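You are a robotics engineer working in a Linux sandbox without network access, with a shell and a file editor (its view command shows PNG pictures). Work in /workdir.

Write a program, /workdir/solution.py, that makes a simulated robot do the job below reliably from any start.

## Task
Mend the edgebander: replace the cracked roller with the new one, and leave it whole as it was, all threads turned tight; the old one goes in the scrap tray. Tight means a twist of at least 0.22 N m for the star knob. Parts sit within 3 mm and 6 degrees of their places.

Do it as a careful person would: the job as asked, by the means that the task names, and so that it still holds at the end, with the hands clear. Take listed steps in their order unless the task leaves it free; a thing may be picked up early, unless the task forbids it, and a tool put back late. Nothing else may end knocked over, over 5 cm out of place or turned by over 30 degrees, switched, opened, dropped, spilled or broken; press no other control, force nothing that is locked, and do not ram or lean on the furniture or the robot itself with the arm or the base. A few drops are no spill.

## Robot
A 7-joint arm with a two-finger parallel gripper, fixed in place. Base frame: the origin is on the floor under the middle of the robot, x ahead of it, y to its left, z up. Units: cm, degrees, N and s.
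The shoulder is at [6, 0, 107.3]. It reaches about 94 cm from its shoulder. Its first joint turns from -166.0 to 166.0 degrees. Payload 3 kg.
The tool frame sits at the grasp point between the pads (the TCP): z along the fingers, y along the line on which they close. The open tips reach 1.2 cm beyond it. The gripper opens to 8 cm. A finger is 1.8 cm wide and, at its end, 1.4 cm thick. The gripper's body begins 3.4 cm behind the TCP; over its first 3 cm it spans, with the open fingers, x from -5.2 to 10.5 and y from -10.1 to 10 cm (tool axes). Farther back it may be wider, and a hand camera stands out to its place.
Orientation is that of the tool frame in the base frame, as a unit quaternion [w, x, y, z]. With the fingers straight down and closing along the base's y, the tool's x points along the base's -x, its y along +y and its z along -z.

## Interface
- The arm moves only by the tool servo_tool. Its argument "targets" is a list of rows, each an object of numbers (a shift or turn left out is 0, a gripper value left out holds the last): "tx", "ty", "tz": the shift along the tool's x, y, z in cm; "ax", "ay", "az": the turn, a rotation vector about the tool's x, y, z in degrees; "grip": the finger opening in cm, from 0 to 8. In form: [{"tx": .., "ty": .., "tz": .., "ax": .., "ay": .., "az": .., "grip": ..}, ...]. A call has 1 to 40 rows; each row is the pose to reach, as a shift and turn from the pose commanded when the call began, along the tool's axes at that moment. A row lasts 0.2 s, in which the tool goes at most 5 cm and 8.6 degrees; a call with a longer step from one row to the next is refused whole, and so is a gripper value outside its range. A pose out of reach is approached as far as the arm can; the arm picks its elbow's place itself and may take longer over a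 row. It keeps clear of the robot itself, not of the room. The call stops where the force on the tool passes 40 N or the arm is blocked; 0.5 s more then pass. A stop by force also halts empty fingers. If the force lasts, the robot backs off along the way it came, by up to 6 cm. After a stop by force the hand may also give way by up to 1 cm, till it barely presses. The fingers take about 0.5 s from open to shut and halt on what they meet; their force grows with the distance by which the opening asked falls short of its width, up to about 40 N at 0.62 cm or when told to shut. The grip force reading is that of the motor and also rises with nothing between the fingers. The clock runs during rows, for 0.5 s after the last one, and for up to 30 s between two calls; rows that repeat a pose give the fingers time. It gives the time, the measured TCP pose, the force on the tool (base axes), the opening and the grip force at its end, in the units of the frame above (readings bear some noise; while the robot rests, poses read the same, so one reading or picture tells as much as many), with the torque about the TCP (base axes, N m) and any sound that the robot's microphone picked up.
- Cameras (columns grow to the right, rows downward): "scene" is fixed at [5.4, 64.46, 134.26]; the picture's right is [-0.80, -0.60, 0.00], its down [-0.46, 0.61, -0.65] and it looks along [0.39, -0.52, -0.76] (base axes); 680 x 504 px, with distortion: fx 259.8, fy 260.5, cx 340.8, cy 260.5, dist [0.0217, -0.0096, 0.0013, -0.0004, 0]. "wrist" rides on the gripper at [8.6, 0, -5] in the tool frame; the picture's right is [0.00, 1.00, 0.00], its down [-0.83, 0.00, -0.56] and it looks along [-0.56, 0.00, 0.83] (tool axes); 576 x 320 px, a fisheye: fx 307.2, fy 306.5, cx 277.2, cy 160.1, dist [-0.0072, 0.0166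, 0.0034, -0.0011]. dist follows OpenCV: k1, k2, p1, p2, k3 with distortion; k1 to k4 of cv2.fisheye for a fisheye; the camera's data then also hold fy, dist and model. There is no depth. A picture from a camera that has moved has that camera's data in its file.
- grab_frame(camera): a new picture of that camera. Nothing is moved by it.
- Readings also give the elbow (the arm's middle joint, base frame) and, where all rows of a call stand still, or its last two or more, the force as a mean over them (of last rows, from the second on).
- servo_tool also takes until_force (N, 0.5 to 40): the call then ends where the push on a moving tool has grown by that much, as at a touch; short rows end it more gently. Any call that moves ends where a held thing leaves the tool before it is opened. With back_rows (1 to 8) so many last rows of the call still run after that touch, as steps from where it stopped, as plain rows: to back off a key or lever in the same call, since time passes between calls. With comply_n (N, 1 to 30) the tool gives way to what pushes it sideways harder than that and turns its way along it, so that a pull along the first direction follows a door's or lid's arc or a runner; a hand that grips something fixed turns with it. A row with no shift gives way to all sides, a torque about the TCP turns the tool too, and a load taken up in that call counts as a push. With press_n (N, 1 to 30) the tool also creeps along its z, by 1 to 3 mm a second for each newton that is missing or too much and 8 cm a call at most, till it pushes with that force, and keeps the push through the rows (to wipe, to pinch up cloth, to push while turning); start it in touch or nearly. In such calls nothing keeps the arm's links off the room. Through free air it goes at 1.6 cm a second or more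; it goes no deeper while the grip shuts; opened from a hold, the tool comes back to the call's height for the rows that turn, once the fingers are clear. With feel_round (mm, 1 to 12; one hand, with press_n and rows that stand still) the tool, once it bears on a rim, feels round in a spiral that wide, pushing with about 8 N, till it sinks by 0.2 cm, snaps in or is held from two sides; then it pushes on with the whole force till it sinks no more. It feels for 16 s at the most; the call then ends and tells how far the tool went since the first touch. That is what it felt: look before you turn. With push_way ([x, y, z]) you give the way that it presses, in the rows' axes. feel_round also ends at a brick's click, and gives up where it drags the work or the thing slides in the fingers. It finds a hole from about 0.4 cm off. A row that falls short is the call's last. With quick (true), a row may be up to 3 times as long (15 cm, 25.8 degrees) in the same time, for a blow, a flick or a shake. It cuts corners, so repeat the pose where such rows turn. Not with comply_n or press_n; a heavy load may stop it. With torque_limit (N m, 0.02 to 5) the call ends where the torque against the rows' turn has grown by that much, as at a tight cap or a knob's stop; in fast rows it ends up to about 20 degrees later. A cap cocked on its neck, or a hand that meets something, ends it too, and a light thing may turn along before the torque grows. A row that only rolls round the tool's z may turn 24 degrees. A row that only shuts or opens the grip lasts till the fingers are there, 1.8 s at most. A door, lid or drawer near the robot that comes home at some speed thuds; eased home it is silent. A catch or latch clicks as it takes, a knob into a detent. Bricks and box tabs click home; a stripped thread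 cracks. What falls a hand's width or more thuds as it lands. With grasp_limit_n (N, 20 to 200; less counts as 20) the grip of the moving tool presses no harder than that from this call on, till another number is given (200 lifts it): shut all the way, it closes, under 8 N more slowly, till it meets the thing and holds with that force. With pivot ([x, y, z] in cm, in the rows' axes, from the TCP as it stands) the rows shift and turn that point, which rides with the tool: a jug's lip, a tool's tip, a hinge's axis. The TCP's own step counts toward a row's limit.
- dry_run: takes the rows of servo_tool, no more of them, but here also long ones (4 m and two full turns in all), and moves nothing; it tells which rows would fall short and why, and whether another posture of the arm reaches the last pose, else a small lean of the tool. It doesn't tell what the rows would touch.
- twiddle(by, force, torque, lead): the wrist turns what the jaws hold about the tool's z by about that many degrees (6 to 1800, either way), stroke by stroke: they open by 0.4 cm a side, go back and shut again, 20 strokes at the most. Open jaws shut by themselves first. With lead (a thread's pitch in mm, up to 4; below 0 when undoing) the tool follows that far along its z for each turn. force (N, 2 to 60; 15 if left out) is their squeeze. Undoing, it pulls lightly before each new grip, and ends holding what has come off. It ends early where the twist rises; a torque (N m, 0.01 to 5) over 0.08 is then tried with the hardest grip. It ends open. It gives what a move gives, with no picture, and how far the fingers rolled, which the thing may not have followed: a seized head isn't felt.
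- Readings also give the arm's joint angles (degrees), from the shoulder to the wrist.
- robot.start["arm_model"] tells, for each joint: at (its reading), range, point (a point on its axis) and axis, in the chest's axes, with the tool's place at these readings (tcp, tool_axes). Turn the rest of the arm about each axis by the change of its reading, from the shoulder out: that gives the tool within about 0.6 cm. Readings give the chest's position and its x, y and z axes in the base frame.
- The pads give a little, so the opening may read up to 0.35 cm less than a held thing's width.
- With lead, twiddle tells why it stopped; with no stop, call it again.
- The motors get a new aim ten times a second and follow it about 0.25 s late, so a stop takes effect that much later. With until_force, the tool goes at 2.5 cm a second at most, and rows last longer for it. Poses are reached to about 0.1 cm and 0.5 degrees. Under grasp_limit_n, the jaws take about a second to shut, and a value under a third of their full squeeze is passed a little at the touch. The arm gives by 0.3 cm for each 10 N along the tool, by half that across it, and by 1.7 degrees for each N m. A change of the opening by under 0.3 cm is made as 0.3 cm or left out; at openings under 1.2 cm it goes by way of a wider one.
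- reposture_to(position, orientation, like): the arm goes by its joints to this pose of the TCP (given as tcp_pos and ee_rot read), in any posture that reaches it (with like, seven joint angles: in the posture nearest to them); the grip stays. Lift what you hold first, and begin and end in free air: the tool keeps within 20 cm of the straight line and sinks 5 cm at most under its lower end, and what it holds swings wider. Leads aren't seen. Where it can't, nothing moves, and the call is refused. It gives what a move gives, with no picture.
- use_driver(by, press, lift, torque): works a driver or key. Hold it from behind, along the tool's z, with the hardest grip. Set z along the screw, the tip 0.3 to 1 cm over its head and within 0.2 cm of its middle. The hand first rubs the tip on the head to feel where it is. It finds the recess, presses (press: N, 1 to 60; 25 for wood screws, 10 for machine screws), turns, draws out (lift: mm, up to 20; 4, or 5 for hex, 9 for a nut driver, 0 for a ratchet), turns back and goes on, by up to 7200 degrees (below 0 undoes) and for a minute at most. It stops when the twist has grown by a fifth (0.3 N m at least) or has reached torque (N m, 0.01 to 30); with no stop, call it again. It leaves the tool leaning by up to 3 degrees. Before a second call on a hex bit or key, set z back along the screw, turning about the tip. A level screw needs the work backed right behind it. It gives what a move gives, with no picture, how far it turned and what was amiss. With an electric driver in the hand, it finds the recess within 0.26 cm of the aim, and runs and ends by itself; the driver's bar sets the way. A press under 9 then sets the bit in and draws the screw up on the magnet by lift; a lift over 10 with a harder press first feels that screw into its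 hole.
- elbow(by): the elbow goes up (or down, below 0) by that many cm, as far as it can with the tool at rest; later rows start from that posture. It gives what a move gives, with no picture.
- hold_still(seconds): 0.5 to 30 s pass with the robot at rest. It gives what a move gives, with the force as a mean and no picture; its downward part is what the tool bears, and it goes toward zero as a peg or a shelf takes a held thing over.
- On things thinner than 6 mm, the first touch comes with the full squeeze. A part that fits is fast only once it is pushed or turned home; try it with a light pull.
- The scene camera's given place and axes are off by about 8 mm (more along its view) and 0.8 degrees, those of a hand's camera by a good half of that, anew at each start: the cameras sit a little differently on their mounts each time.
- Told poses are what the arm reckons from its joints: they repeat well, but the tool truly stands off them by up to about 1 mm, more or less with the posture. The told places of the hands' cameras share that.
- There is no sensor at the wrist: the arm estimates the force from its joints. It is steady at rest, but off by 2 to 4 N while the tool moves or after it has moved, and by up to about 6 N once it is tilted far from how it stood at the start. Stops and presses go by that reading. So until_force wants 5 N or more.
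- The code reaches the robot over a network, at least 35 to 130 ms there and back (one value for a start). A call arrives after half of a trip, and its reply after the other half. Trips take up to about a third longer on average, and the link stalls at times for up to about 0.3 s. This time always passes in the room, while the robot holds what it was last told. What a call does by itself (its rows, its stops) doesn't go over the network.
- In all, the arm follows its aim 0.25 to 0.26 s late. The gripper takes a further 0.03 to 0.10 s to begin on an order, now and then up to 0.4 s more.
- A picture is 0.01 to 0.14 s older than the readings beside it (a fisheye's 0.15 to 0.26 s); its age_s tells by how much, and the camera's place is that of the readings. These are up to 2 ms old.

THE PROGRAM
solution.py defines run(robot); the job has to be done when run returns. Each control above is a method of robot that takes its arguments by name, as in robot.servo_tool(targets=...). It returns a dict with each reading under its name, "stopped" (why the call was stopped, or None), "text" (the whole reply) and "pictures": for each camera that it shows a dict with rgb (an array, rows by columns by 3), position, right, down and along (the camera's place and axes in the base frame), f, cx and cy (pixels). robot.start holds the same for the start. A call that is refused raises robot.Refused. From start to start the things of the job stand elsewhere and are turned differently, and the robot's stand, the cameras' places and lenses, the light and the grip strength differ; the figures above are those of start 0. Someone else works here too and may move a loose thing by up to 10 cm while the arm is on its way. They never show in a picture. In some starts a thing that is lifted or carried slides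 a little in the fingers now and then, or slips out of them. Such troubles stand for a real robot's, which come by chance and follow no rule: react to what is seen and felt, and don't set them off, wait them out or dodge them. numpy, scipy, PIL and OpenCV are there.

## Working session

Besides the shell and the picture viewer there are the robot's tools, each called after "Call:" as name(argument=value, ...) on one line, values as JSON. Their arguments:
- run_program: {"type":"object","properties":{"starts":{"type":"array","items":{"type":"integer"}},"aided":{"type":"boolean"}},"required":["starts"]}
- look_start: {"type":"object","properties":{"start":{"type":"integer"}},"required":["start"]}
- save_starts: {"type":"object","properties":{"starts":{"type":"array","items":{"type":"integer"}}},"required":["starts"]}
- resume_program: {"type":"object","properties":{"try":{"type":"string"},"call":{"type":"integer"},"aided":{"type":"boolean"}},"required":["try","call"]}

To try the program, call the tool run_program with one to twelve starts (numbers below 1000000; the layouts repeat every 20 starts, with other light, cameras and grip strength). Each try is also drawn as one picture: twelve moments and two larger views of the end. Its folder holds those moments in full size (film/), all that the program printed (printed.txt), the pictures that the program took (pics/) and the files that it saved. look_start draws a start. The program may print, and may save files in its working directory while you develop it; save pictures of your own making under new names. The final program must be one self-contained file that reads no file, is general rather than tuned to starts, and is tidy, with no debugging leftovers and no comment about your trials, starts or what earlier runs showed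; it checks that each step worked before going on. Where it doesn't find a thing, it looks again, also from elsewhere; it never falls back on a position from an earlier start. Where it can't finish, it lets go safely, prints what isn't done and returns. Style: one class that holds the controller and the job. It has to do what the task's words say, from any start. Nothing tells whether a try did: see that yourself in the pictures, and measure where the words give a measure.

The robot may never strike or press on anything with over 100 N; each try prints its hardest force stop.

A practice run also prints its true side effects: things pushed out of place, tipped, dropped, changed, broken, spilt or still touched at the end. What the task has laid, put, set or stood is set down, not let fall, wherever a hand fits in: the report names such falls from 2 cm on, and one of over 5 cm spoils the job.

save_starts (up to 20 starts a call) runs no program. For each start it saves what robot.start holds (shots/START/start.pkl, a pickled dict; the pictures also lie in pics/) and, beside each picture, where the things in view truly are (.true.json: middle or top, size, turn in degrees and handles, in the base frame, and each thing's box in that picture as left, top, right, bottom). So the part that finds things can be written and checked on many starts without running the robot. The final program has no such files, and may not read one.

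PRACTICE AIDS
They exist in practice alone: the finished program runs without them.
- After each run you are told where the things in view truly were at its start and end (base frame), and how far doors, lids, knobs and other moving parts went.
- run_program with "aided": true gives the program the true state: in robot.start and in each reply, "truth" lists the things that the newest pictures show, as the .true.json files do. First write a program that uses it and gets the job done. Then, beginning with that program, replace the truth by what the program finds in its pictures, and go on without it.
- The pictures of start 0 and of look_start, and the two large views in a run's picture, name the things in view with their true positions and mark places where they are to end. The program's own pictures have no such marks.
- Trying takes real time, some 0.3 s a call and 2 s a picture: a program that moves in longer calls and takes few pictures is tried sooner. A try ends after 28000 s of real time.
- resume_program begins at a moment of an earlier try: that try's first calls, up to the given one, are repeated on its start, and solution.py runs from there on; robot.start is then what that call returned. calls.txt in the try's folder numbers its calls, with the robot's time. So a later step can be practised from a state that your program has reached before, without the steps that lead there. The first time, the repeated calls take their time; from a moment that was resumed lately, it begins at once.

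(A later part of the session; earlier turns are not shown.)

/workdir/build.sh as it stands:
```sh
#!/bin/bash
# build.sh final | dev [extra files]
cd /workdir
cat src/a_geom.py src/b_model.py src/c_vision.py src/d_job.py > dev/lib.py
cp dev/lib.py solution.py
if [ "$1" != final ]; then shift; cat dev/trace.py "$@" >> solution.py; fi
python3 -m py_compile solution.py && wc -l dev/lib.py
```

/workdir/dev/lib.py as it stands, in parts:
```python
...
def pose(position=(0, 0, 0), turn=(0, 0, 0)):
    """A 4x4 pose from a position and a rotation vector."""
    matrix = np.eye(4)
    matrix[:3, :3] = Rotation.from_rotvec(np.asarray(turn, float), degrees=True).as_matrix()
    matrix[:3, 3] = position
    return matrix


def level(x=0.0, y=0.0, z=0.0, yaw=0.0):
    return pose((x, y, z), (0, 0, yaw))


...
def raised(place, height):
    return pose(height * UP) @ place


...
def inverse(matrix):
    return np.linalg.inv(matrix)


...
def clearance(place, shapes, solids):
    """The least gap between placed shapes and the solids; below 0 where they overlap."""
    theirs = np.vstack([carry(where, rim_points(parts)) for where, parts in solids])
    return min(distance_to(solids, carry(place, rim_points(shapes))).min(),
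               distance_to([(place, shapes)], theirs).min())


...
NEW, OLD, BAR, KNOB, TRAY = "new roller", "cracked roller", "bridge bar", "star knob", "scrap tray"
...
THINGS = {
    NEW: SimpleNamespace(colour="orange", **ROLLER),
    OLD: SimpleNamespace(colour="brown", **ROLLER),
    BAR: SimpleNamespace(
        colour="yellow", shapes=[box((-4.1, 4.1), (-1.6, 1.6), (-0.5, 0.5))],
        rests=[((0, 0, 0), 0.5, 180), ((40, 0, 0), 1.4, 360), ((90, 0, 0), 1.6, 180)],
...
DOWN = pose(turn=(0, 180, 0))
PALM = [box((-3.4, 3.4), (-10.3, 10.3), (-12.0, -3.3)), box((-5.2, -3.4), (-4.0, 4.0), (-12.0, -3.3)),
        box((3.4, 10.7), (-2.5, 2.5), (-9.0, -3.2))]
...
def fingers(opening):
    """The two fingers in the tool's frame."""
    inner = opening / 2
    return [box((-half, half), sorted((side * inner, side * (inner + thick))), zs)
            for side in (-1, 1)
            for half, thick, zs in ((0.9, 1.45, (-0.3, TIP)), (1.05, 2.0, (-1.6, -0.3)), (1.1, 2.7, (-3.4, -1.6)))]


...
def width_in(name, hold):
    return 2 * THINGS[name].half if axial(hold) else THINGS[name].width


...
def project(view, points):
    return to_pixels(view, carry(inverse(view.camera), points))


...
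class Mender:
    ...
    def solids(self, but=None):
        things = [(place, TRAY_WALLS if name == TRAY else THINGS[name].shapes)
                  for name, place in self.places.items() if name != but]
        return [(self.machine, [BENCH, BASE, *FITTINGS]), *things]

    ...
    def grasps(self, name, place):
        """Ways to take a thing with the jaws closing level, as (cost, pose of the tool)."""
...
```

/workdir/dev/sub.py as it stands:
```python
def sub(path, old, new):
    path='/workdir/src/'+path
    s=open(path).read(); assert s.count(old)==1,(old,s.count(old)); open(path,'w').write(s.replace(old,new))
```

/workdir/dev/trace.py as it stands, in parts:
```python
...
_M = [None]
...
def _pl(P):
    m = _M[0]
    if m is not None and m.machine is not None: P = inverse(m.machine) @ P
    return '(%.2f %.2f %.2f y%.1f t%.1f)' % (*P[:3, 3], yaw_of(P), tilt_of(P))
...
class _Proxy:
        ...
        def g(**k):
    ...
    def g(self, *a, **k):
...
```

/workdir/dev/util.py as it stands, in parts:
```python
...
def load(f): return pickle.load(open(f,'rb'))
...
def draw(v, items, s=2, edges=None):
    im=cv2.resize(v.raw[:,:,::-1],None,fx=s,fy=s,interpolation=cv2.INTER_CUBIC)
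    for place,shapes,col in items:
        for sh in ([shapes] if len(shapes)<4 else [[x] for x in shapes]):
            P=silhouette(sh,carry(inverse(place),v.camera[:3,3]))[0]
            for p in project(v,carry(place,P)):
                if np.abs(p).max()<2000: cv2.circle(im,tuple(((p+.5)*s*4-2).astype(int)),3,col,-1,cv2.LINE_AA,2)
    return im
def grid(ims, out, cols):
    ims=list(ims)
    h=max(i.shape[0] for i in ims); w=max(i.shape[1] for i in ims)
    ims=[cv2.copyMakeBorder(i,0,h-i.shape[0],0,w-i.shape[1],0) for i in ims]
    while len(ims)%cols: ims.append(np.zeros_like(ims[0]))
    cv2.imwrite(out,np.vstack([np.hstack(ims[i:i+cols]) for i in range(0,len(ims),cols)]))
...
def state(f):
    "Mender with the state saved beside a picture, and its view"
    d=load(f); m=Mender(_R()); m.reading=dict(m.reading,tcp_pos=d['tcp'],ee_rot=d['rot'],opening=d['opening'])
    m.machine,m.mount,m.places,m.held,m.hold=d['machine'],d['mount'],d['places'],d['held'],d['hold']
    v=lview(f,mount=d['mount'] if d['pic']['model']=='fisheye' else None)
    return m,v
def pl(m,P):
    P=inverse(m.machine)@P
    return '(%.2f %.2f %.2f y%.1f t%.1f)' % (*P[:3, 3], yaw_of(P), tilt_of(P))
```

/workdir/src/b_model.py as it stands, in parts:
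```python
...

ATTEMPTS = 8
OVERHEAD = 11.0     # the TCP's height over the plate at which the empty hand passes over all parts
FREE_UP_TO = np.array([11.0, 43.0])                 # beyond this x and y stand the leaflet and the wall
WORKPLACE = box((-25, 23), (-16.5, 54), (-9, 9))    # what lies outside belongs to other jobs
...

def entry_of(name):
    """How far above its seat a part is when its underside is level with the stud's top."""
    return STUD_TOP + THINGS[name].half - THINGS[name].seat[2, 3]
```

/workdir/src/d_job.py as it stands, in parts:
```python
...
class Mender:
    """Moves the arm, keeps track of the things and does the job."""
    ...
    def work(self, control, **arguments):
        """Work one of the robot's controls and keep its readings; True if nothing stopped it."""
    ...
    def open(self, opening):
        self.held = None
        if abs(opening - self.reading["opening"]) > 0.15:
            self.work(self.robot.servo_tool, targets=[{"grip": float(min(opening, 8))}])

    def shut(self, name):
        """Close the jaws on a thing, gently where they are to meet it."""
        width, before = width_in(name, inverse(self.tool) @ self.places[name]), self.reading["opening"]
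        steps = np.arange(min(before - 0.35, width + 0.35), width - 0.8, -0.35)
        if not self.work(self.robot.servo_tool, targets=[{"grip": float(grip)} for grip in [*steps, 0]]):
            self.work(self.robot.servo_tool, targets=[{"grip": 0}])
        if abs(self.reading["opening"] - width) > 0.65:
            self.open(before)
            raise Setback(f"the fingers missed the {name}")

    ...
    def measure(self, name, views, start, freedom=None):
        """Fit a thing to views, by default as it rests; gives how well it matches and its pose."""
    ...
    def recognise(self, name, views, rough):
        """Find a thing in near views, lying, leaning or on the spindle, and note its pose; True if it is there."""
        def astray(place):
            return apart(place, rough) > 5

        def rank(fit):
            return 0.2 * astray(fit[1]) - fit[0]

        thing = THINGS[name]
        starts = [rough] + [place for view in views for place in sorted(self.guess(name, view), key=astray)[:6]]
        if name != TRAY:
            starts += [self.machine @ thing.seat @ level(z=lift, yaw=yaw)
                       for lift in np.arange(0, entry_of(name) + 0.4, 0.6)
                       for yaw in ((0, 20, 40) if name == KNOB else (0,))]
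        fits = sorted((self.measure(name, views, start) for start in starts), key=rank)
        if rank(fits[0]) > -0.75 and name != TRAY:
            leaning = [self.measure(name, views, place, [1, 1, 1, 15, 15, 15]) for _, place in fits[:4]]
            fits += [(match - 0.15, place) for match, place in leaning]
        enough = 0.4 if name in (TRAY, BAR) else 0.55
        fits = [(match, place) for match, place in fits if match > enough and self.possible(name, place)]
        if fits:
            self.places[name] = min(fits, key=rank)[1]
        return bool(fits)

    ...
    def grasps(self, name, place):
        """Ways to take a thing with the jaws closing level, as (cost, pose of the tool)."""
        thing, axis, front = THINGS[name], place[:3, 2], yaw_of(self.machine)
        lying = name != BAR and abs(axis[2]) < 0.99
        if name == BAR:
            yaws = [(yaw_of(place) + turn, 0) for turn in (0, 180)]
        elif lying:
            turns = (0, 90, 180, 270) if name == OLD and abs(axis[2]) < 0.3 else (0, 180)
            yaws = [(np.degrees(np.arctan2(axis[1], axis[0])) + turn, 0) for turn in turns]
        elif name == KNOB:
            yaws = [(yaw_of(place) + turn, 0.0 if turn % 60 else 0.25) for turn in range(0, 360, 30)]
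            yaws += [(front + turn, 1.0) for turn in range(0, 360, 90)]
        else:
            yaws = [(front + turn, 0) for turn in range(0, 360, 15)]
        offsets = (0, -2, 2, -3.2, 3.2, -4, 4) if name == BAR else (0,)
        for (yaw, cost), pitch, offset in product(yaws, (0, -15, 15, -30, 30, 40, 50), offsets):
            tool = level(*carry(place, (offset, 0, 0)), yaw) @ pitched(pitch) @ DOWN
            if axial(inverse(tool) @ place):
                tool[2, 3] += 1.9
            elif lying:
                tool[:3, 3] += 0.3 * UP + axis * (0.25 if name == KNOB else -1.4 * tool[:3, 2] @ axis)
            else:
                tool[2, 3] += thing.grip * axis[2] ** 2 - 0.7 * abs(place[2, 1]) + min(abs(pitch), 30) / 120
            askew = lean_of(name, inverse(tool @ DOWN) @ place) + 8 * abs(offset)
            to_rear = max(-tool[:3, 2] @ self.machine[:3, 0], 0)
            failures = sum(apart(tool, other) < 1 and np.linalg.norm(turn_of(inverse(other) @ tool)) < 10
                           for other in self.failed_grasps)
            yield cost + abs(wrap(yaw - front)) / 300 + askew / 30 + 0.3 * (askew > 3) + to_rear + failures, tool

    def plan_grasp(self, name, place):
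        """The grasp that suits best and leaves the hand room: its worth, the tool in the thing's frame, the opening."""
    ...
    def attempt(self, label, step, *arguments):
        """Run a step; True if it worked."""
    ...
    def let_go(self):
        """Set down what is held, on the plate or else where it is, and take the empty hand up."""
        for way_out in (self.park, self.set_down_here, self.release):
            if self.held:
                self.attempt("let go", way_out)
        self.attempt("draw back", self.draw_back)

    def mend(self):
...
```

```bash
cd /workdir/dev && sed -i 's/^    v=lview(f,mount=d\[.mount.\] if d\[.pic.\]\[.model.\]==.fisheye. else None)$/&\n    if m.machine is not None: v.coil=cv2.dilate(cover(v,[(m.machine,COIL)]).astype(np.uint8),np.ones((5,5)))/' util.py && python3 - <<'EOF'
from util import *
ims=[]
for n in (28,29,44,45,49,50):
    m,v=state(f'/workdir/runs/072_start274/p{n:03d}.pkl')
    m2,_=state(f'/workdir/runs/072_start274/p{ {28:38,29:38,44:46,45:46,49:51,50:51}[n]:03d}.pkl')
    P=m2.places[BAR]; print(n,pl(m,P))
    im=draw(v,[(P,THINGS[BAR].shapes,(0,0,255))],s=2)
    c=(project(v,P[None,:3,3])[0]*2).astype(int); x=int(np.clip(c[0]-260,0,im.shape[1]-520)); y=int(np.clip(c[1]-170,0,im.shape[0]-340))
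    ims.append(im[y:y+340,x:x+520])
grid(ims,'/workdir/dev/o.png',2)
EOF
sed -n 305,313p ../runs/072_start730021/log.txt | cut -c1-250
```

```text
28 (1.70 7.29 1.39 y-75.5 t40.0)
29 (1.70 7.29 1.39 y-75.5 t40.0)
44 (0.86 9.55 1.38 y-90.3 t40.0)
45 (0.86 9.55 1.38 y-90.3 t40.0)
49 (0.29 9.46 1.94 y91.7 t125.5)
50 (0.29 9.46 1.94 y91.7 t125.5)
      #206 servo t483 {'until_force': 15} (-6.13 -9.50 10.50 y-0.8 t0.1) o3.01 F[-1.4, 0.0, 1.0] Tz-0.08 q7 -22  
      #207 servo t486  (-0.07 -0.02 10.47 y0.0 t0.2) o3.01 F[-1.5, -1.0, -0.6] Tz-0.06 q7 -14  
      #208 pic 51 wrist
   measure_hold (0.02 -0.06 0.81 | 0.1 -0.1 -30.1)
   machine fit 0.99 (-0.03 0.01 0.00 y0.0 t0.0)
      #209 servo t487  (-0.02 0.06 9.35 y0.0 t0.3) o3.01 F[-1.2, -1.2, -0.4] Tz0.20 q7 -16  
      #210 servo t490 {'until_force': 7} (0.11 0.04 8.38 y0.0 t0.3) o3.01 F[-1.3, -0.7, 0.1] Tz0.13 q7 -19 STOP stopped in row 13: the force on the tool passed its limit at 40 N (the readings are from after the stop); the  
      #211 servo t492  (0.11 0.04 8.38 y0.0 t0.3) o3.01 F[-1.7, -0.9, 0.5] Tz0.14 q7 -19  
      #212 twidd t521 {'by': 360, 'lead': 1.25, 'torque': 0.45} (-0.01 0.04 8.25 y-0.3 t0.8) o4.76 F[-1.0, 0.6, 0.1] Tz0.05 q7 -25  fingers rolled: 360.0 | strokes: 4
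```

View /workdir/dev/o.png

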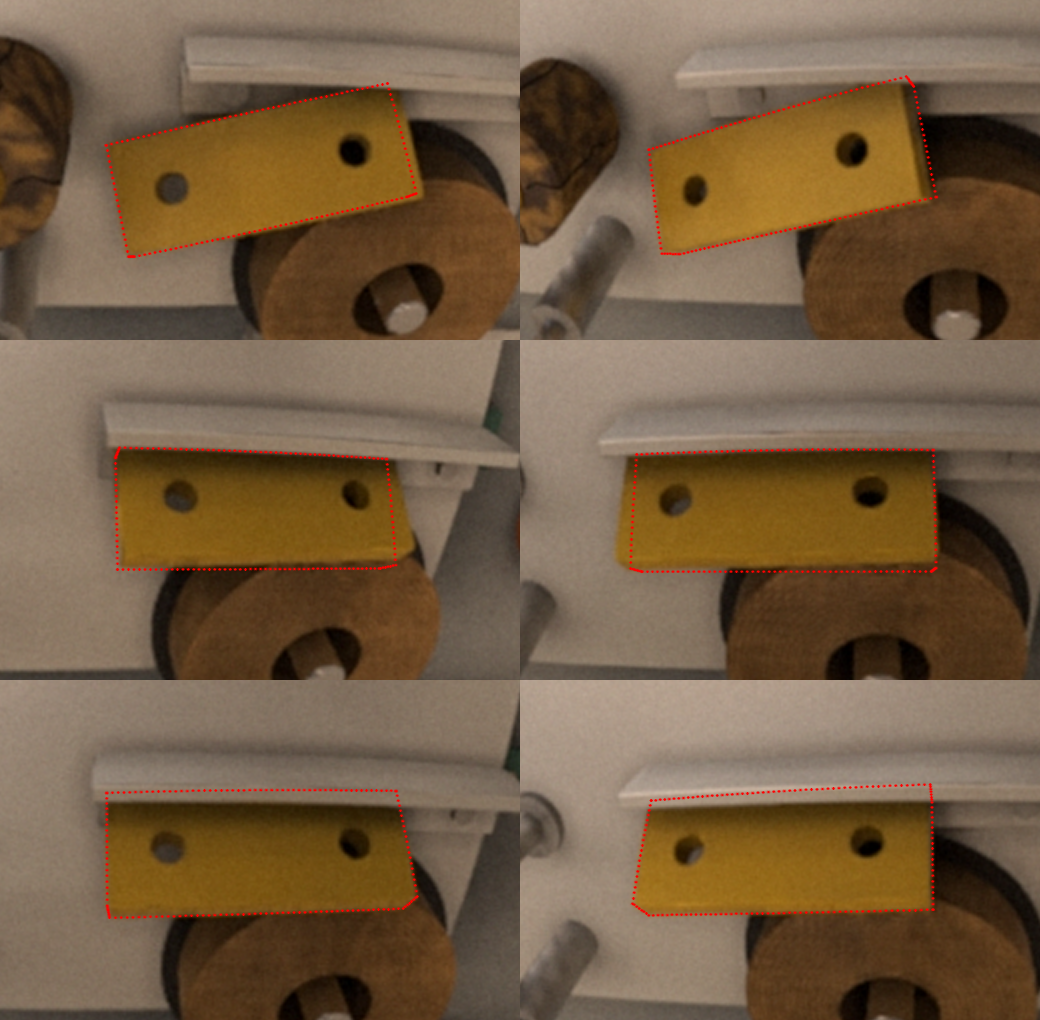

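```bash
cd /workdir/dev && cat > t13.py <<'EOF'
from util import *
def case(n):
    m,v=state(f'/workdir/runs/072_start274/p{n:03d}.pkl'); P=m.places[BAR]; return m,P
def parts(m,tool,op):
    S=m.solids(BAR)
    return clearance(tool,PALM,S), clearance(tool,fingers(op),S)
if __name__=='__main__':
  for n in (38,51):
    m,P=case(n); print(pl(m,P), {k:pl(m,p) for k,p in m.places.items()})
    res=[]
    for cost,tool in m.grasps(BAR,P):
        w=width_in(BAR,inverse(tool)@P)
        a=[parts(m,raised(tool,0.3),w+g) for g in (1.0,0)]
        res.append((min(min(a[0]),min(a[1])),np.round(np.min(a,axis=0),2),pl(m,tool@DOWN),round(cost,2)))
    for r in sorted(res,key=lambda r:-r[0])[:8]: print('  ',r)
EOF
python3 t13.py
```

```text
(1.70 7.29 1.39 y-75.5 t40.0) {'new roller': '(2.80 25.38 -0.29 y-45.2 t0.0)', 'scrap tray': '(0.49 40.04 -1.08 y90.3 t0.0)', 'star knob': '(-6.14 -9.55 1.11 y29.8 t0.4)', 'bridge bar': '(1.70 7.29 1.39 y-75.5 t40.0)', 'cracked roller': '(0.67 40.03 0.06 y0.3 t0.6)'}
   (np.float64(0.14558487200595227), array([0.15, 0.51]), '(2.50 4.19 1.59 y104.5 t15.0)', 2.91)
   (np.float64(-0.12280178743244502), array([-0.12,  0.52]), '(2.71 3.42 1.59 y104.5 t15.0)', 3.12)
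   (np.float64(-0.3283552949514268), array([-0.29, -0.33]), '(2.20 5.35 1.59 y-75.5 t15.0)', 2.49)
   (np.float64(-0.3283552949514339), array([ 0.27, -0.33]), '(2.20 5.35 1.59 y104.5 t15.0)', 2.59)
   (np.float64(-0.5965214164905235), array([-0.45, -0.6 ]), '(1.70 7.29 1.59 y-75.5 t15.0)', np.float64(2.03))
   (np.float64(-0.6276546760699033), array([-0.63, -0.44]), '(2.20 5.35 1.71 y104.5 t30.0)', 2.8)
   (np.float64(-0.6276546760699033), array([-0.63,  0.22]), '(2.50 4.19 1.71 y104.5 t30.0)', 3.12)
   (np.float64(-0.6276546760699033), array([-0.63,  0.55]), '(2.71 3.42 1.71 y104.5 t30.0)', 3.33)
(0.29 9.46 1.94 y91.7 t125.5) {'new roller': '(2.80 25.38 -0.29 y-45.2 t0.0)', 'scrap tray': '(0.51 40.04 -1.10 y89.9 t0.0)', 'star knob': '(-6.14 -9.55 1.11 y29.8 t0.4)', 'cracked roller': '(0.64 40.03 0.10 y0.3 t0.6)', 'bridge bar': '(0.29 9.46 1.94 y91.7 t125.5)'}
   (np.float64(-0.3386475711601776), array([ 0.65, -0.34]), '(0.39 6.26 1.66 y-88.3 t0.0)', 3.26)
   (np.float64(-0.3422392299612767), array([-0.15, -0.34]), '(0.41 5.46 1.66 y-88.3 t0.0)', 3.48)
   (np.float64(-0.38374233713370814), array([-0.05, -0.38]), '(0.41 5.46 1.78 y91.7 t15.0)', 3.54)
   (np.float64(-0.38374233713370814), array([-0.2 , -0.38]), '(0.41 5.46 1.78 y-88.3 t15.0)', 3.52)
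   (np.float64(-0.4012270535409897), array([ 0.16, -0.4 ]), '(0.39 6.26 1.79 y91.7 t15.0)', 3.32)
   (np.float64(-0.4012270535410039), array([-0.18, -0.4 ]), '(0.39 6.26 1.79 y-88.3 t15.0)', 3.31)
   (np.float64(-0.4327658955824177), array([-0.43, -0.43]), '(0.39 6.26 1.91 y91.7 t30.0)', 3.45)
   (np.float64(-0.4343553974726375), array([-0.43, -0.4 ]), '(0.41 5.46 1.91 y91.7 t30.0)', 3.67)
```

```bash
cd /workdir/dev && cat sub.py && python3 - <<'EOF'
from sub import sub
sub('b_model.py', '''def entry_of(name):''', '''def on_a_slant(name, place):
    """Whether this is the bar, leaning on something with one long edge up."""
    return name == BAR and 0.5 < abs(place[2, 1]) < 0.9


def righted(place):
    """The leaning bar as it stands once the jaws have pinched its upper edge."""
    upwards = place[:3, 1] * np.sign(place[2, 1])
    return pose(upwards * (1, 1, 0)) @ place @ pose(turn=(np.degrees(np.arctan(place[2, 2] / place[2, 1])), 0, 0))


def entry_of(name):''')
sub('d_job.py', '''            self.work(self.robot.servo_tool, targets=[{"grip": 0}])
        if abs(''', '''            self.work(self.robot.servo_tool, targets=[{"grip": 0}])
        if on_a_slant(name, self.places[name]) and 0.6 < self.reading["opening"] < 2.5:
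            self.places[name] = righted(self.places[name])
        elif abs(''')
sub('d_job.py', '''        lying = name != BAR and abs(axis[2]) < 0.99
''', '''        lying = name != BAR and abs(axis[2]) < 0.99
        if on_a_slant(name, place):
            yield from self.grasps(name, righted(place))
''')
EOF
cd .. && ./build.sh dev && cd dev && python3 - <<'EOF'
from t13 import *
for n in (38,46,51):
    m,P=case(n); w,g,op=m.plan_grasp(BAR,P); print(pl(m,P),pl(m,righted(P)),w,None if g is None else pl(m,P@g@DOWN),op)
EOF
cat > mkres.py <<'EOF'
"mkres.py run pic [steps to skip]: dev extra that takes up the state saved beside a picture"
import sys,pickle,numpy as np
d=pickle.load(open(f'/workdir/runs/{sys.argv[1]}/p{int(sys.argv[2]):03d}.pkl','rb'))
r=lambda a:'np.array(%s)'%np.round(a,7).tolist()
print(f'''
def run(robot):
    m = Mender(_Proxy(robot)); _M[0] = m
    m.machine = {r(d['machine'])}; m.mount = {r(d['mount'])}
    m.places = {{{", ".join(f"{k!r}: {r(v)}" for k,v in d['places'].items())}}}
    for k in range(ATTEMPTS):
        if m.attempt("bar", m.take_off, BAR): break
        m.let_go()
    print(_pl(m.places[BAR]))
    if {len(sys.argv)>3}:
        m.survey = lambda: None; m.take_off = lambda name: None
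        m.mend()
''')
EOF
python3 mkres.py 072_start274 51 > res.py; cd .. && ./build.sh dev dev/res.py; grep -n "" runs/072_start274/calls.txt | sed -n '141,145p;190,195p'
```

```text
def sub(path, old, new):
    path='/workdir/src/'+path
    s=open(path).read(); assert s.count(old)==1,(old,s.count(old)); open(path,'w').write(s.replace(old,new))
1215 dev/lib.py
(1.70 7.29 1.39 y-75.5 t40.0) (2.44 7.48 1.39 y-75.5 t90.0) -3.6000142225943565 (2.95 5.55 3.29 y-75.5 t15.0) 5.2
(0.86 9.55 1.38 y-90.3 t40.0) (1.63 9.55 1.38 y-90.3 t90.0) -inf None None
(0.29 9.46 1.94 y91.7 t125.5) (0.87 9.48 1.94 y91.7 t90.0) -4.12063298581478 (0.97 6.28 3.83 y-88.3 t0.0) 5.2
1215 dev/lib.py
141:141 384.8 s grab_frame
142:142 385.1 s grab_frame
143:143 388.5 s servo_tool
144:144 388.5 s grab_frame
145:145 391.0 s dry_run
190:190 475.0 s servo_tool
191:191 477.4 s servo_tool
192:192 478.5 s servo_tool
193:193 479.7 s servo_tool
194:194 479.7 s grab_frame
195:195 485.2 s servo_tool
```

Call:
resume_program(try="072_start274", call=192)

```text
start 274: the program ran to its end; ended at 530 s after 34 calls; force stops 1, the hardest at 40 N; side effects: none; picture: runs/073_start274/film.png
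truly, at the start (base frame, cm): roller middle [29.6, 42.9, 76.1], turned -10.0 degrees; bridge bar middle [47.4, 24.8, 81.6], turned -45.0 degrees; star knob middle [45.7, 23.1, 83.2], turned -45.0 degrees; cracked roller middle [45.7, 23.1, 78.9], turned -45.0 degrees; scrap top [17.7, 51.6, 74.4], turned -45.0 degrees; screw foot middle [55.4, 3.3, 75.6], turned -45.0 degrees; screw foot middle [61.4, 9.4, 75.6], turned -45.0 degrees; leg socket middle [61.3, -2.6, 75.7], turned -51.0 degrees; leg socket middle [67.3, 3.4, 75.7], turned -47.0 degrees; screw foot middle [67.4, 15.4, 75.6], turned -45.0 degrees; leg socket middle [73.3, 9.4, 75.7], turned -43.0 degrees
truly, at the end (base frame, cm): roller middle [29.6, 42.9, 76.1], turned -10.0 degrees; bridge bar middle [40.8, 18.5, 76.9], turned -28.0 degrees; star knob middle [48.1, 12.0, 77.5], turned 165.0 degrees; cracked roller middle [17.7, 51.7, 76.5], turned -45.0 degrees; scrap top [17.7, 51.6, 74.4], turned -45.0 degrees; screw foot middle [55.4, 3.3, 75.6], turned -45.0 degrees; screw foot middle [61.4, 9.4, 75.6], turned -45.0 degrees; screw foot middle [67.4, 15.4, 75.6], turned -45.0 degrees; leg socket middle [61.3, -2.6, 75.7], turned -51.0 degrees; leg socket middle [67.3, 3.4, 75.7], turned -47.0 degrees; screw foot middle [73.4, 21.4, 75.6], turned -45.0 degrees; edgebander leaflet middle [42.1, 59.3, 87.3], turned -53.0 degrees; leg socket middle [73.3, 9.4, 75.7], turned -43.0 degrees; scrap tray middle [17.7, 51.6, 75.4], turned -45.0 degrees; leg socket middle [79.3, 15.4, 75.7], turned -39.0 degrees
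(-6.70 0.22 0.50 y17.4 t0.0)
```

```bash
cd /workdir && grep -v "   measure" runs/073_start274/log.txt | cut -c1-220
```

```text
take_off [bridge bar]
find [bridge bar]
      #1 servo t480  (0.31 9.44 11.03 y-0.1 t0.3) o7.99 F[-1.2, -1.0, 0.6] Tz-0.03 q7 6  
      #2 pic 1 wrist
   plan_grasp [(0.95 6.04 3.83 y-88.5 t0.0) 5.20]
pick [bridge bar]
find [bridge bar]
      #4 pic 2 wrist
   plan_grasp [(0.93 6.06 3.84 y-88.5 t0.0) 5.20]
      #6 servo t488  (0.31 9.43 11.02 y-0.2 t0.3) o5.21 F[-0.7, -0.4, 0.9] Tz-0.12 q7 6  
      #7 servo t492  (0.99 6.08 11.05 y-88.2 t0.1) o5.21 F[-0.9, 0.0, 0.0] Tz0.07 q7 88  
      #8 servo t493 {'until_force': 10} (0.92 6.04 9.32 y-88.8 t0.5) o5.21 F[-0.9, -1.6, 1.0] Tz0.05 q7 91  
      #9 pic 3 wrist
      #10 servo t495 {'until_force': 8} (0.90 6.07 6.31 y-88.8 t0.1) o5.21 F[-0.6, -0.4, 0.9] Tz0.00 q7 98  
      #11 pic 4 wrist
      #12 servo t498 {'until_force': 8} (0.86 5.74 3.80 y-89.7 t0.1) o5.21 F[-0.4, -0.7, 0.4] Tz0.01 q7 102  
      #13 servo t499  (0.87 5.73 3.82 y-89.7 t0.1) o5.21 F[-0.5, -0.7, 0.4] Tz0.00 q7 102  
      #14 servo t500  (0.89 5.88 3.89 y-89.7 t0.1) o5.21 F[0.2, -1.4, 0.2] Tz-0.01 q7 102  
      #15 servo t501  (0.92 5.78 3.80 y-89.8 t0.4) o5.21 F[-0.2, 0.0, -0.2] Tz0.02 q7 102  
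      #16 servo t503  (0.95 5.78 4.14 y-89.6 t0.3) o1.15 F[-1.5, -1.8, 10.3] Tz-0.14 q7 102  
      #17 servo t504 {'until_force': 15} (0.87 5.81 4.82 y-89.6 t0.5) o0.94 F[-1.5, -1.2, 1.1] Tz-0.03 q7 101  
park []
set_down [(-6.20 0.00 1.66 y-160.1 t64.7)]
      #19 servo t507 {'until_force': 15} (0.94 5.82 8.72 y-89.7 t0.5) o0.94 F[0.2, -0.1, -0.1] Tz-0.08 q7 93  
      #20 servo t509  (-0.63 4.54 8.79 y-53.2 t8.3) o0.94 F[-0.9, -0.6, 1.1] Tz0.00 q7 63  
      #21 servo t512  (-2.01 3.27 8.76 y-16.4 t16.7) o0.94 F[-0.3, -0.2, -0.8] Tz-0.05 q7 42  
      #22 servo t514  (-3.48 1.97 8.78 y19.9 t24.8) o0.94 F[-0.7, 0.0, -1.1] Tz-0.08 q7 32  
      #23 servo t516 {'until_force': 10} (-3.51 1.95 5.15 y20.4 t24.7) o0.94 F[0.2, -1.1, 0.4] Tz0.07 q7 43  
      #24 servo t519 {'until_force': 6.0} (-3.51 2.00 3.75 y20.2 t25.1) o0.94 F[-0.2, -1.1, -0.1] Tz-0.03 q7 47 STOP stopped in row 12: the force on the tool changed by as much as was asked; the commanded pose now lies o
      #25 servo t520  (-3.51 2.00 3.74 y20.2 t25.1) o2.14 F[-0.1, -1.1, -0.2] Tz-0.03 q7 47  
      #26 servo t522  (-3.52 1.98 6.63 y20.2 t25.1) o2.14 F[-0.7, -1.3, -0.7] Tz0.05 q7 40  
find [bridge bar]
      #27 servo t524 {'until_force': 15} (-3.47 1.96 11.05 y20.2 t25.1) o2.14 F[0.1, -0.5, 1.3] Tz0.10 q7 25  
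      #28 servo t525  (-3.46 1.95 11.05 y20.2 t25.1) o7.99 F[0.2, -0.5, 1.2] Tz0.10 q7 25  
      #29 servo t527  (-6.24 0.03 11.04 y-0.0 t0.2) o7.99 F[-0.6, -0.5, 1.4] Tz-0.09 q7 -19  
      #30 pic 5 wrist
inspect [bridge bar (-6.20 0.01 1.66 y-159.9 t64.6)]
      #31 servo t529  (-6.17 -4.03 11.07 y0.1 t0.2) o7.99 F[-1.8, -1.2, 0.5] Tz-0.11 q7 -23  
      #32 pic 6 wrist
      #33 servo t530  (-6.23 4.05 11.06 y-0.0 t0.3) o7.99 F[-0.8, -0.8, 1.1] Tz-0.02 q7 -16  
      #34 pic 7 wrist
   recognise bridge bar (-6.70 0.22 0.50 y17.4 t0.0)
```

```bash
cd /workdir/dev && python3 - <<'EOF'
from sub import sub
sub('d_job.py', '''            leaning = [self.measure(name, views, place, [1, 1, 1, 15, 15, 15]) for _, place in fits[:4]]
''', '''            leaning = [self.measure(name, views, place, ANY_WAY) for _, place in fits[:4]]
''')
sub('d_job.py', '''            self.places[name] = min(fits, key=rank)[1]
''', '''            _, place = min(fits, key=rank)
            self.places[name] = self.measure(name, views, place, ANY_WAY)[1] if on_a_slant(name, place) else place
''')
sub('b_model.py', '''ATTEMPTS = 8
''', '''ATTEMPTS = 8
ANY_WAY = [1, 1, 1, 15, 15, 15]     # how far a thing that may be leaning is free to shift and turn in a fit
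''')
EOF
cd .. && ./build.sh dev && cd dev && python3 - <<'EOF'
from t13 import *
for a,b in ((26,27),(28,29),(44,45),(49,50)):
    m,v=state(f'/workdir/runs/072_start274/p{a:03d}.pkl'); m,v2=state(f'/workdir/runs/072_start274/p{b:03d}.pkl')
    m.places.pop(BAR,None)
    ok=m.recognise(BAR,[v,v2],m.machine@level(1.7,7.3,1.4,-75)); P=m.places[BAR]
    w,g,op=m.plan_grasp(BAR,P); print(ok,pl(m,P),round(m.measure(BAR,[v,v2],P)[0],2),w,None if g is None else pl(m,P@g@DOWN),op)
EOF
python3 mkres.py 072_start274 37 > res.py; sed -i 's/^    for k in range/    m.inspect(BAR, m.places.pop(BAR))\n&/' res.py; cd .. && ./build.sh dev dev/res.py
```

```text
1217 dev/lib.py
True (1.53 7.27 1.70 y-73.2 t39.4) 0.86 -3.6750668582697514 (2.86 5.54 3.44 y-73.2 t15.0) 5.2
True (1.53 7.26 1.73 y-72.7 t39.7) 0.87 -3.6463654139905834 (2.88 5.53 3.44 y-72.7 t15.0) 5.2
True (0.50 9.47 2.19 y-89.7 t50.4) 0.59 -3.3138860326295156 (1.13 9.46 4.09 y-89.7 t0.0) 5.2
True (0.28 9.46 1.96 y91.7 t127.7) 0.91 -4.099250441973753 (0.99 6.27 3.85 y-88.3 t0.0) 5.2
1217 dev/lib.py
```

Call:
resume_program(try="072_start274", call=142)

```text
start 274: the program ran to its end; ended at 447 s after 39 calls; force stops 0; side effects: none; picture: runs/074_start274/film.png
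truly, at the start (base frame, cm): roller middle [29.6, 42.9, 76.1], turned -10.0 degrees; bridge bar middle [47.4, 24.8, 81.6], turned -45.0 degrees; star knob middle [45.7, 23.1, 83.2], turned -45.0 degrees; cracked roller middle [45.7, 23.1, 78.9], turned -45.0 degrees; scrap top [17.7, 51.6, 74.4], turned -45.0 degrees; screw foot middle [55.4, 3.3, 75.6], turned -45.0 degrees; screw foot middle [61.4, 9.4, 75.6], turned -45.0 degrees; leg socket middle [61.3, -2.6, 75.7], turned -51.0 degrees; leg socket middle [67.3, 3.4, 75.7], turned -47.0 degrees; screw foot middle [67.4, 15.4, 75.6], turned -45.0 degrees; leg socket middle [73.3, 9.4, 75.7], turned -43.0 degrees
truly, at the end (base frame, cm): roller middle [29.6, 42.9, 76.1], turned -10.0 degrees; bridge bar middle [35.6, 24.0, 76.9], turned -7.0 degrees; star knob middle [48.1, 12.0, 77.5], turned 165.0 degrees; cracked roller middle [17.7, 51.7, 76.5], turned -45.0 degrees; scrap top [17.7, 51.6, 74.4], turned -45.0 degrees; scrap tray middle [17.7, 51.6, 75.4], turned -45.0 degrees; edgebander leaflet middle [42.1, 59.3, 87.3], turned -53.0 degrees; screw foot middle [55.4, 3.3, 75.6], turned -45.0 degrees; screw foot middle [61.4, 9.4, 75.6], turned -45.0 degrees; screw foot middle [67.4, 15.4, 75.6], turned -45.0 degrees; screw foot middle [73.4, 21.4, 75.6], turned -45.0 degrees; leg socket middle [61.3, -2.6, 75.7], turned -51.0 degrees; leg socket middle [67.3, 3.4, 75.7], turned -47.0 degrees
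(-6.37 7.75 0.49 y38.0 t0.0)
```

```bash
cd /workdir && grep -v "   measure\|pic " runs/074_start274/log.txt | cut -c1-150 | sed -n 4,40p; cd dev; python3 - <<'EOF'
from t13 import *
m,v=state(f'/workdir/runs/072_start274/p044.pkl'); m,v2=state(f'/workdir/runs/072_start274/p045.pkl')
m.places.pop(BAR,None)
m.recognise(BAR,[v,v2],m.machine@level(1.7,7.3,1.4,-75)); P=m.places[BAR]
for i in range(3):
    q,P=m.measure(BAR,[v,v2],P,ANY_WAY); print(round(q,2),pl(m,P))
EOF
sed -n 60,150p ../src/c_vision.py
```

```text
   recognise bridge bar (1.53 7.21 1.69 y-72.1 t39.8)
take_off [bridge bar]
find [bridge bar]
      #5 servo t395  (1.49 7.17 11.11 y0.2 t0.4) o7.99 F[-0.2, 0.4, 0.4] Tz-0.07 q7 4  
   plan_grasp [(2.88 5.48 3.37 y-72.1 t15.0) 5.20]
pick [bridge bar]
find [bridge bar]
   plan_grasp [(2.87 5.48 3.37 y-72.1 t15.0) 5.20]
      #10 servo t403  (1.51 7.18 11.12 y0.2 t0.3) o5.21 F[0.1, 0.1, 0.3] Tz-0.10 q7 4  
      #11 servo t405  (2.21 6.33 11.10 y-36.2 t7.7) o5.21 F[-1.1, -1.7, 0.5] Tz-0.09 q7 48  
      #12 servo t407  (2.86 5.45 11.06 y-72.1 t14.9) o5.21 F[-0.4, 0.1, 0.2] Tz-0.06 q7 99  
      #13 servo t409 {'until_force': 10} (2.87 5.53 8.86 y-72.2 t15.0) o5.21 F[-0.2, -0.8, 0.6] Tz0.05 q7 105  
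      #15 servo t411 {'until_force': 8} (2.74 5.45 5.92 y-73.3 t15.0) o5.21 F[-1.0, -0.1, -0.1] Tz0.01 q7 113  
      #17 servo t414 {'until_force': 8} (2.82 5.45 3.43 y-73.6 t15.0) o5.21 F[0.2, -1.0, 1.2] Tz-0.04 q7 118  
      #18 servo t415  (2.79 5.34 3.41 y-73.0 t15.0) o5.21 F[-0.4, -0.5, 0.7] Tz-0.05 q7 117  
      #19 servo t416  (2.78 5.40 3.43 y-73.4 t15.0) o5.21 F[0.5, -0.2, 0.0] Tz-0.01 q7 118  
      #20 servo t418  (2.84 5.37 3.90 y-73.4 t15.0) o1.20 F[0.8, -2.6, 12.6] Tz-0.06 q7 117  
      #21 servo t419 {'until_force': 15} (2.72 5.46 4.41 y-73.4 t15.0) o0.96 F[-0.1, -1.5, 0.8] Tz-0.11 q7 116  
park []
set_down [(-6.20 8.00 1.66 y45.0 t64.9)]
      #23 servo t422 {'until_force': 15} (2.77 5.49 8.12 y-73.4 t15.1) o0.91 F[-0.1, -1.3, -0.8] Tz0.06 q7 108  
      #24 servo t425  (-0.09 6.90 8.10 y-31.4 t18.7) o0.91 F[-0.6, -0.5, -0.8] Tz0.00 q7 82  
      #25 servo t427  (-2.85 8.52 8.17 y11.8 t25.0) o0.91 F[0.4, 0.0, -0.1] Tz0.04 q7 75  
      #26 servo t430  (-5.66 9.99 8.09 y54.4 t32.7) o0.91 F[0.5, -0.6, 0.6] Tz0.19 q7 102  
      #27 servo t431 {'until_force': 10} (-5.67 9.94 5.34 y54.3 t32.3) o0.91 F[-0.1, 0.0, 0.4] Tz0.06 q7 89  
      #28 servo t434 {'until_force': 6.0} (-5.66 10.02 4.02 y54.1 t32.3) o0.91 F[-0.5, -0.4, 1.5] Tz0.10 q7 81 STOP stopped in row 11: the force on th
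      #29 servo t435  (-5.65 9.97 4.02 y54.3 t32.3) o2.11 F[0.0, 0.3, 0.6] Tz0.00 q7 81  
      #30 servo t437  (-5.66 9.94 7.00 y54.3 t32.3) o2.11 F[0.7, -0.2, 1.0] Tz0.01 q7 81  
find [bridge bar]
      #31 servo t439 {'until_force': 15} (-5.67 9.98 10.92 y54.3 t32.3) o2.11 F[-0.2, 0.3, 0.5] Tz0.08 q7 78  
      #32 servo t440  (-5.67 9.98 10.92 y54.3 t32.3) o7.99 F[-0.1, 0.3, 0.6] Tz0.08 q7 78  
      #33 servo t443  (-5.93 9.03 11.10 y25.9 t16.1) o7.99 F[-0.3, -0.8, -0.2] Tz-0.21 q7 -2  
      #34 servo t444  (-6.22 8.00 10.97 y-0.0 t0.3) o7.99 F[-0.2, 0.0, 0.7] Tz-0.08 q7 -9  
inspect [bridge bar (-6.23 8.03 1.66 y44.8 t64.9)]
      #36 servo t446  (-6.25 3.99 10.98 y0.2 t0.1) o7.99 F[-0.5, -0.4, 0.8] Tz-0.12 q7 -14  
      #38 servo t447  (-6.23 12.11 11.03 y0.1 t0.0) o7.99 F[0.4, -0.4, -0.2] Tz-0.09 q7 -4  
   recognise bridge bar (-6.37 7.75 0.49 y38.0 t0.0)
0.79 (0.39 9.53 1.91 y-92.4 t71.1)
0.89 (0.27 9.46 1.92 y-88.2 t52.4)
0.9 (0.28 9.46 1.92 y-88.3 t51.1)
    rays = np.column_stack([flat, np.ones(len(flat))]) @ view.camera[:3, :3].T
    return view.camera[:3, 3] + rays * (z - view.camera[2, 3]) / np.minimum(rays[:, 2:], -1e-3)


def in_picture(view, pixels, margin=0.0):
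    size = np.array(view.light.shape[::-1])
    return np.all((pixels >= margin) & (pixels <= size - 1 - margin), axis=-1)


def sample(image, pixels):
    """Bilinear samples of an image at an array of pixels."""
    limit = np.array(image.shape[1::-1]) - 1.001
    pixels = np.clip(pixels, 0, limit)
    x, y = pixels[..., 0].astype(int), pixels[..., 1].astype(int)
    a, b = pixels[..., 0] - x, pixels[..., 1] - y
    if image.ndim == 3:
        a, b = a[..., None], b[..., None]
    return ((image[y, x] * (1 - a) + image[y, x + 1] * a) * (1 - b)
            + (image[y + 1, x] * (1 - a) + image[y + 1, x + 1] * a) * b)


def in_sight(view, points, solids, margin=0.1):
    """Which points lie in the picture with neither a solid nor a finger in front of them."""
    offsets = view.camera[:3, 3] - points
    steps = np.arange(0.5, 14, 0.3)[:, None]
    clear = distance_to(solids, points[:, None] + unit(offsets)[:, None] * steps).min(axis=1, initial=9) > margin
    if view.hand:
        near = view.camera[:3, 3] - unit(offsets)[:, None] * np.arange(6, 14, 0.3)[:, None]
        clear &= distance_to(view.hand, near).min(axis=1, initial=9) > 0.15
    return clear & in_picture(view, project(view, points), 4)


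def find_edges(view, place, shapes, colour, solids, reach):
    """Outline points of a placed shape and where the picture shows them, within `reach` pixels.

    Returns points in the shape's frame, edge pixels, edge normals and how many were sought.
    """
    local, tangents, outward = silhouette(shapes, carry(inverse(place), view.camera[:3, 3]))
    keep = in_sight(view, carry(place, local), solids)
    if colour == "brown":   # such an outline does not show against the brown coil
        keep &= sample(view.coil, project(view, carry(place, local))) < 0.5
    local, tangents, outward = local[keep], tangents[keep], outward[keep]
    pixels, along, out = (project(view, carry(place, local + step)) for step in (0, 0.01 * tangents, 0.01 * outward))
    normals = unit(along - pixels)[:, ::-1] * (1, -1)
    normals *= np.sign(np.sum(normals * (out - pixels), axis=1, keepdims=True))
    offsets = np.arange(-reach, reach + 0.01, 0.5)

    def profile(image, shift):
        return sample(image, pixels[:, None] + normals[:, None] * (offsets + shift)[:, None])

    if colour == "bright":
        strength = np.maximum(profile(view.rgb, -1) - profile(view.rgb, 1), 0).mean(axis=2)
        brighter = profile(view.light, -4) > 1.08 * profile(view.light, 3)
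        score = strength * profile(view.colours["grey"], -2.5) * brighter
    elif colour == "black":
        strength = np.maximum(profile(view.rgb, 1) - profile(view.rgb, -1), 0).max(axis=2)
        ratio = profile(view.rgb, -2.5).sum(axis=2) / (profile(view.rgb, 2.5).sum(axis=2) + 1)
        score = 4 * np.sqrt(strength) * ramp(ratio, 0.9, 0.55) * ramp(profile(view.colours[colour], -2.5), 0.1, 0.6)
    else:
        strength = np.linalg.norm(profile(view.rgb, -1) - profile(view.rgb, 1), axis=2)
        change = profile(view.colours[colour], -2.5) - profile(view.colours[colour], 2.5)
        score = np.sqrt(strength) * np.maximum(change - 0.3, 0) * 4
    peaks = (strength[:, 1:-1] >= strength[:, :-2]) & (strength[:, 1:-1] > strength[:, 2:])
    score = score[:, 1:-1] * peaks * (1 - 0.5 * (offsets[1:-1] / reach) ** 2)
    best, rows = score.argmax(axis=1), np.arange(len(local))
    before, peak, after = (strength[rows, best + shift] for shift in range(3))
    found = offsets[best + 1] + 0.25 * (after - before) / np.maximum(2 * peak - before - after, 1e-6)
    edges = pixels + normals * found[:, None]
    good = (score[rows, best] > 2.5) & in_picture(view, edges, 2)
    return local[good], edges[good], normals[good], len(local)


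def softened(misfits, scale):
    """Misfits whose squares sum to the Cauchy loss, so that stray edges weigh little."""
    return np.sign(misfits) * scale * np.sqrt(np.log1p((misfits / scale) ** 2))


def fit_outlines(views, place, outlines, freedom, reaches, axes=None, mount_freedom=np.zeros(6)):
    """Move a thing, and if allowed the camera on its mount, till its outlines match the views.

    `outlines` lists (pose in the thing, shape, colour, solids in the thing's frame that may
    hide it). `freedom` gives the expected error of its shift and turn along `axes`.
    Returns the pose, the mount's correction and the share of the outline that matches.
    """
    spread = np.concatenate([freedom, mount_freedom])
    free = np.flatnonzero(spread)
    pivot = pose(place[:3, 3])
    if axes is not None:
        pivot[:3, :3] = axes[:3, :3]
    rest = inverse(pivot) @ place
```

```bash
cd /workdir/dev && python3 - <<'EOF'
from sub import sub
sub('d_job.py', '''            self.places[name] = self.measure(name, views, place, ANY_WAY)[1] if on_a_slant(name, place) else place
''', '''            for _ in range(3 if on_a_slant(name, place) else 0):
                _, place = self.measure(name, views, place, ANY_WAY)
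            self.places[name] = place
''')
EOF
ls -t *.py | tr '\n' ' '; echo; grep -l "drop" *.py; for f in $(grep -l "drop" *.py | grep -v "final\|lib"| head -3); do echo "--- $f"; cat $f | head -60; done
```

```text
lib.py res.py mkres.py t13.py util.py res275.py t12.py tight.py final_v6.py final_v5.py t11.py t10.py resume_hard.py mkresume.py t5.py t4.py t3.py t2.py campaign.py plan_test.py sub.py broad.py cases.py final_v4.py results.py replay.py inject3.py trace.py inject2.py t9.py inject.py t8.py t7.py show.py t6.py t1.py colours.py cam.py sheet.py base.py 
campaign.py
inject2.py
--- campaign.py


# ================= development only: drop campaign =================
_C = dict(armed=None, counts={KNOB: 3, BAR: 4, OLD: 3, NEW: 0})
_rows0 = Mender.rows
def _rows(self, steps, **options):
    steps = np.asarray(steps, float)
    if _C['armed'] is not None and self.held:
        way = np.linalg.norm(steps[:, :2] if self.held != NEW else steps[:, :3], axis=1)
        if way[-1] > 0.5 or self.held == NEW:
            if way[-1] < _C['armed'] and len(steps) > 2 and (self.held in (NEW, OLD)):
                _C['armed'] -= way[-1]
            else:
                k = min(int(np.searchsorted(way, _C['armed'])), len(steps) - 1)
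                _C['armed'] = None
                rows = as_rows(steps[:k + 2])
                rows[k]['grip'] = self.reading['opening'] + 0.7
                self.reading = self.robot.servo_tool(targets=rows, **options)
                _log('INJECT slip of', self.held, _pl(self.held_place))
                return self.work(self.robot.servo_tool, targets=[{'grip': 0}])
    return _rows0(self, steps, **options)
Mender.rows = _rows
def _recover(m, name):
    for n in range(ATTEMPTS - 1):
        if m.attempt('x', m.pick_square, name):
            return n + 1
        _C['unseen'] = 0 if name in m.places else _C.get('unseen', 0) + 1
        if _C['unseen'] >= 2: _C['unseen'] = 0; m.let_go(); break
        m.let_go()
    return 0
def _campaign(m, name, rng):
    if not _recover(m, name): return
    for _ in range(_C['counts'][name]):
        def drop():
            if name == NEW:
                m.set_down(m.facing(m.machine @ level(rng.uniform(-14, 8), rng.uniform(23, 30), BENCH_Z + 2.1)))
                m.pick_square(NEW)
                _C['armed'] = rng.uniform(2, 16)
                m.thread_onto_spindle()
            else:
                m.travel(raised(m.facing(m.machine @ THINGS[name].seat), entry_of(name) + 1.0) @ inverse(m.hold))
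                _C['armed'] = rng.uniform(0, 1) ** 1.5 * {KNOB: 10, BAR: 6, OLD: 10}[name]
                if name == OLD: m.travel(raised(m.facing(m.places[TRAY]), 5) @ inverse(m.hold))
                else: m.park()
        m.attempt('drop', drop); _C['armed'] = None
        m.let_go()
        t = m.reading['time_s']; n = _recover(m, name)
        _log('RESULT', name, n, 'in %.0f s' % (m.reading['time_s'] - t))
        if not n: return
        if axial(m.hold): break
    if name == OLD:
        m.attempt('x', lambda: m.set_down(m.facing(raised(m.places[TRAY], TRAY_FLOOR + 2.1) @ DOWN @ pose(turn=turn_of(m.hold)))))
    m.let_go()
def run(robot):
    import sys, os
    sys.stdout = open(os.devnull, 'w')
    m = Mender(_Proxy(robot)); _M[0] = m
    rng = np.random.default_rng(int(robot.start['pictures']['scene']['rgb'].astype(np.int64).sum()))
    m.survey(); m.find(NEW); m.find(TRAY)
    for name in (KNOB, BAR, OLD):
--- inject2.py


# ================= development only: staged awkward places =================
_PLAN = {}
_CASES = {
    0: [(KNOB, (-5, -7), 0, 180, 50, 0.0), (NEW, (14.5, 30), BENCH_Z, 0, 0, 0.0)],
    1: [(BAR, (11.4, 0), BENCH_Z, 90, 0, 1.0), (KNOB, (-4.1, 10), 0, 15, 0, 0)],
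    2: [(OLD, (-6, 10), 0, 90, 50, 0.6), (KNOB, (-4.2, 2), 0, 0, 20, 0)],
    3: [(NEW, (-14, 25), BENCH_Z, 45, 50, 0.6), (BAR, (-6.3, -3), 0, 70, 0, 0)],
}
_pick0 = Mender.pick
def _pick(self, name):
    _pick0(self, name)
    if 'todo' not in _PLAN:
        import os
        _PLAN['todo'] = list(_CASES[_WHICH(self)])
        _log('INJECT plan', _PLAN['todo'], os.getcwd())
    for case in _PLAN['todo']:
        if case[0] == name:
            _PLAN['todo'].remove(case)
            _, (u, v), floor, yaw, pitch, drop = case
            turned = level(yaw=yaw_of(self.machine) + yaw) @ pitched(pitch) @ DOWN @ self.hold
            turned[:3, 3] = 0
            foot = -carry(turned, rim_points(THINGS[name].shapes))[:, 2].min()
            tool = pose(carry(self.machine, (u, v, floor + foot + drop + 0.15))) @ turned @ inverse(self.hold)
            while self.room(tool, self.reading['opening'] + 1) < 0.25: tool = raised(tool, 0.2)
            try: self.travel(tool)
            except Setback as e: _log('INJECT travel', e)
            _log('INJECT drop of', name, _pl(self.held_place))
            self.places[name] = self.held_place
            self.open(self.reading['opening'] + 1)
            raise Setback('staged drop')
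Mender.pick = _pick
_XY = {(38.6, 44.3): 0, (35.1, 33.7): 1, (45.7, 37.2): 2, (38.6, 37.2): 3, (33.7, -42.1): 4, (45.7, 44.3): 5}
def _WHICH(m):
    return _XY[min(_XY, key=lambda k: np.hypot(*(m.machine[:2, 3] - k)))]
```

```bash
cd /workdir && tail -8 dev/campaign.py; cat dev/results.py; ./build.sh dev dev/campaign.py
```

```text
def run(robot):
    import sys, os
    sys.stdout = open(os.devnull, 'w')
    m = Mender(_Proxy(robot)); _M[0] = m
    rng = np.random.default_rng(int(robot.start['pictures']['scene']['rgb'].astype(np.int64).sum()))
    m.survey(); m.find(NEW); m.find(TRAY)
    for name in (KNOB, BAR, OLD):
        _campaign(m, name, rng)
import sys,glob,re
tot={}
for f in sorted(glob.glob('/workdir/runs/%s_start*/log.txt'%sys.argv[1])):
    cur=None
    for l in open(f):
        if l.startswith('INJECT slip of'):
            name=l[15:l.index(' (')]; cur=dict(name=name,at=l[l.index('('):].strip(),land=None,sb=[],hard=0,pic=None)
        if cur is None: continue
        key={'new roller':'roller'}.get(cur['name'],cur['name'])
        m=re.search(r'pic (\d+) .*TRUE %s (\[.*?\] y\S+ t\S+)'%key,l)
        if m and cur['land'] is None: cur['land']=re.sub(r' +',' ',m.group(2)); cur['pic']=m.group(1)
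        if 'SETBACK' in l and 'slipped' not in l: cur['sb'].append({'too close':'drag','nowhere':'unseen','get through':'blocked','no room':'noroom','missed':'missed','no longer':'moved','stuck':'stuck','not stand':'nostand','reach':'reach','':l.split(':',1)[1].strip()[:30]}[next(k for k in('too close','nowhere','get through','no room','missed','no longer','stuck','not stand','reach','') if k in l)])
        if 'passed its limit' in l: cur['hard']+=1
        if l.startswith('RESULT'):
            n=int(l.split(' in ')[0].split()[-1]); t=tot.setdefault(cur['name'],[0,0]); t[0]+=n>0; t[1]+=1
            if n!=1 or cur['hard'] or len(sys.argv)>2: print(f.split('/')[-2][9:],cur['name'].split()[-1 if 'roller' not in cur['name'] else 0],re.sub(r' y.*','',cur['at']),'-> p%s'%cur['pic'],cur['land'],'OK%d'%n if n else 'FAIL',' '.join(cur['sb']),'HARD%d'%cur['hard'] if cur['hard'] else '')
            cur=None
print(tot)
1219 dev/lib.py
```

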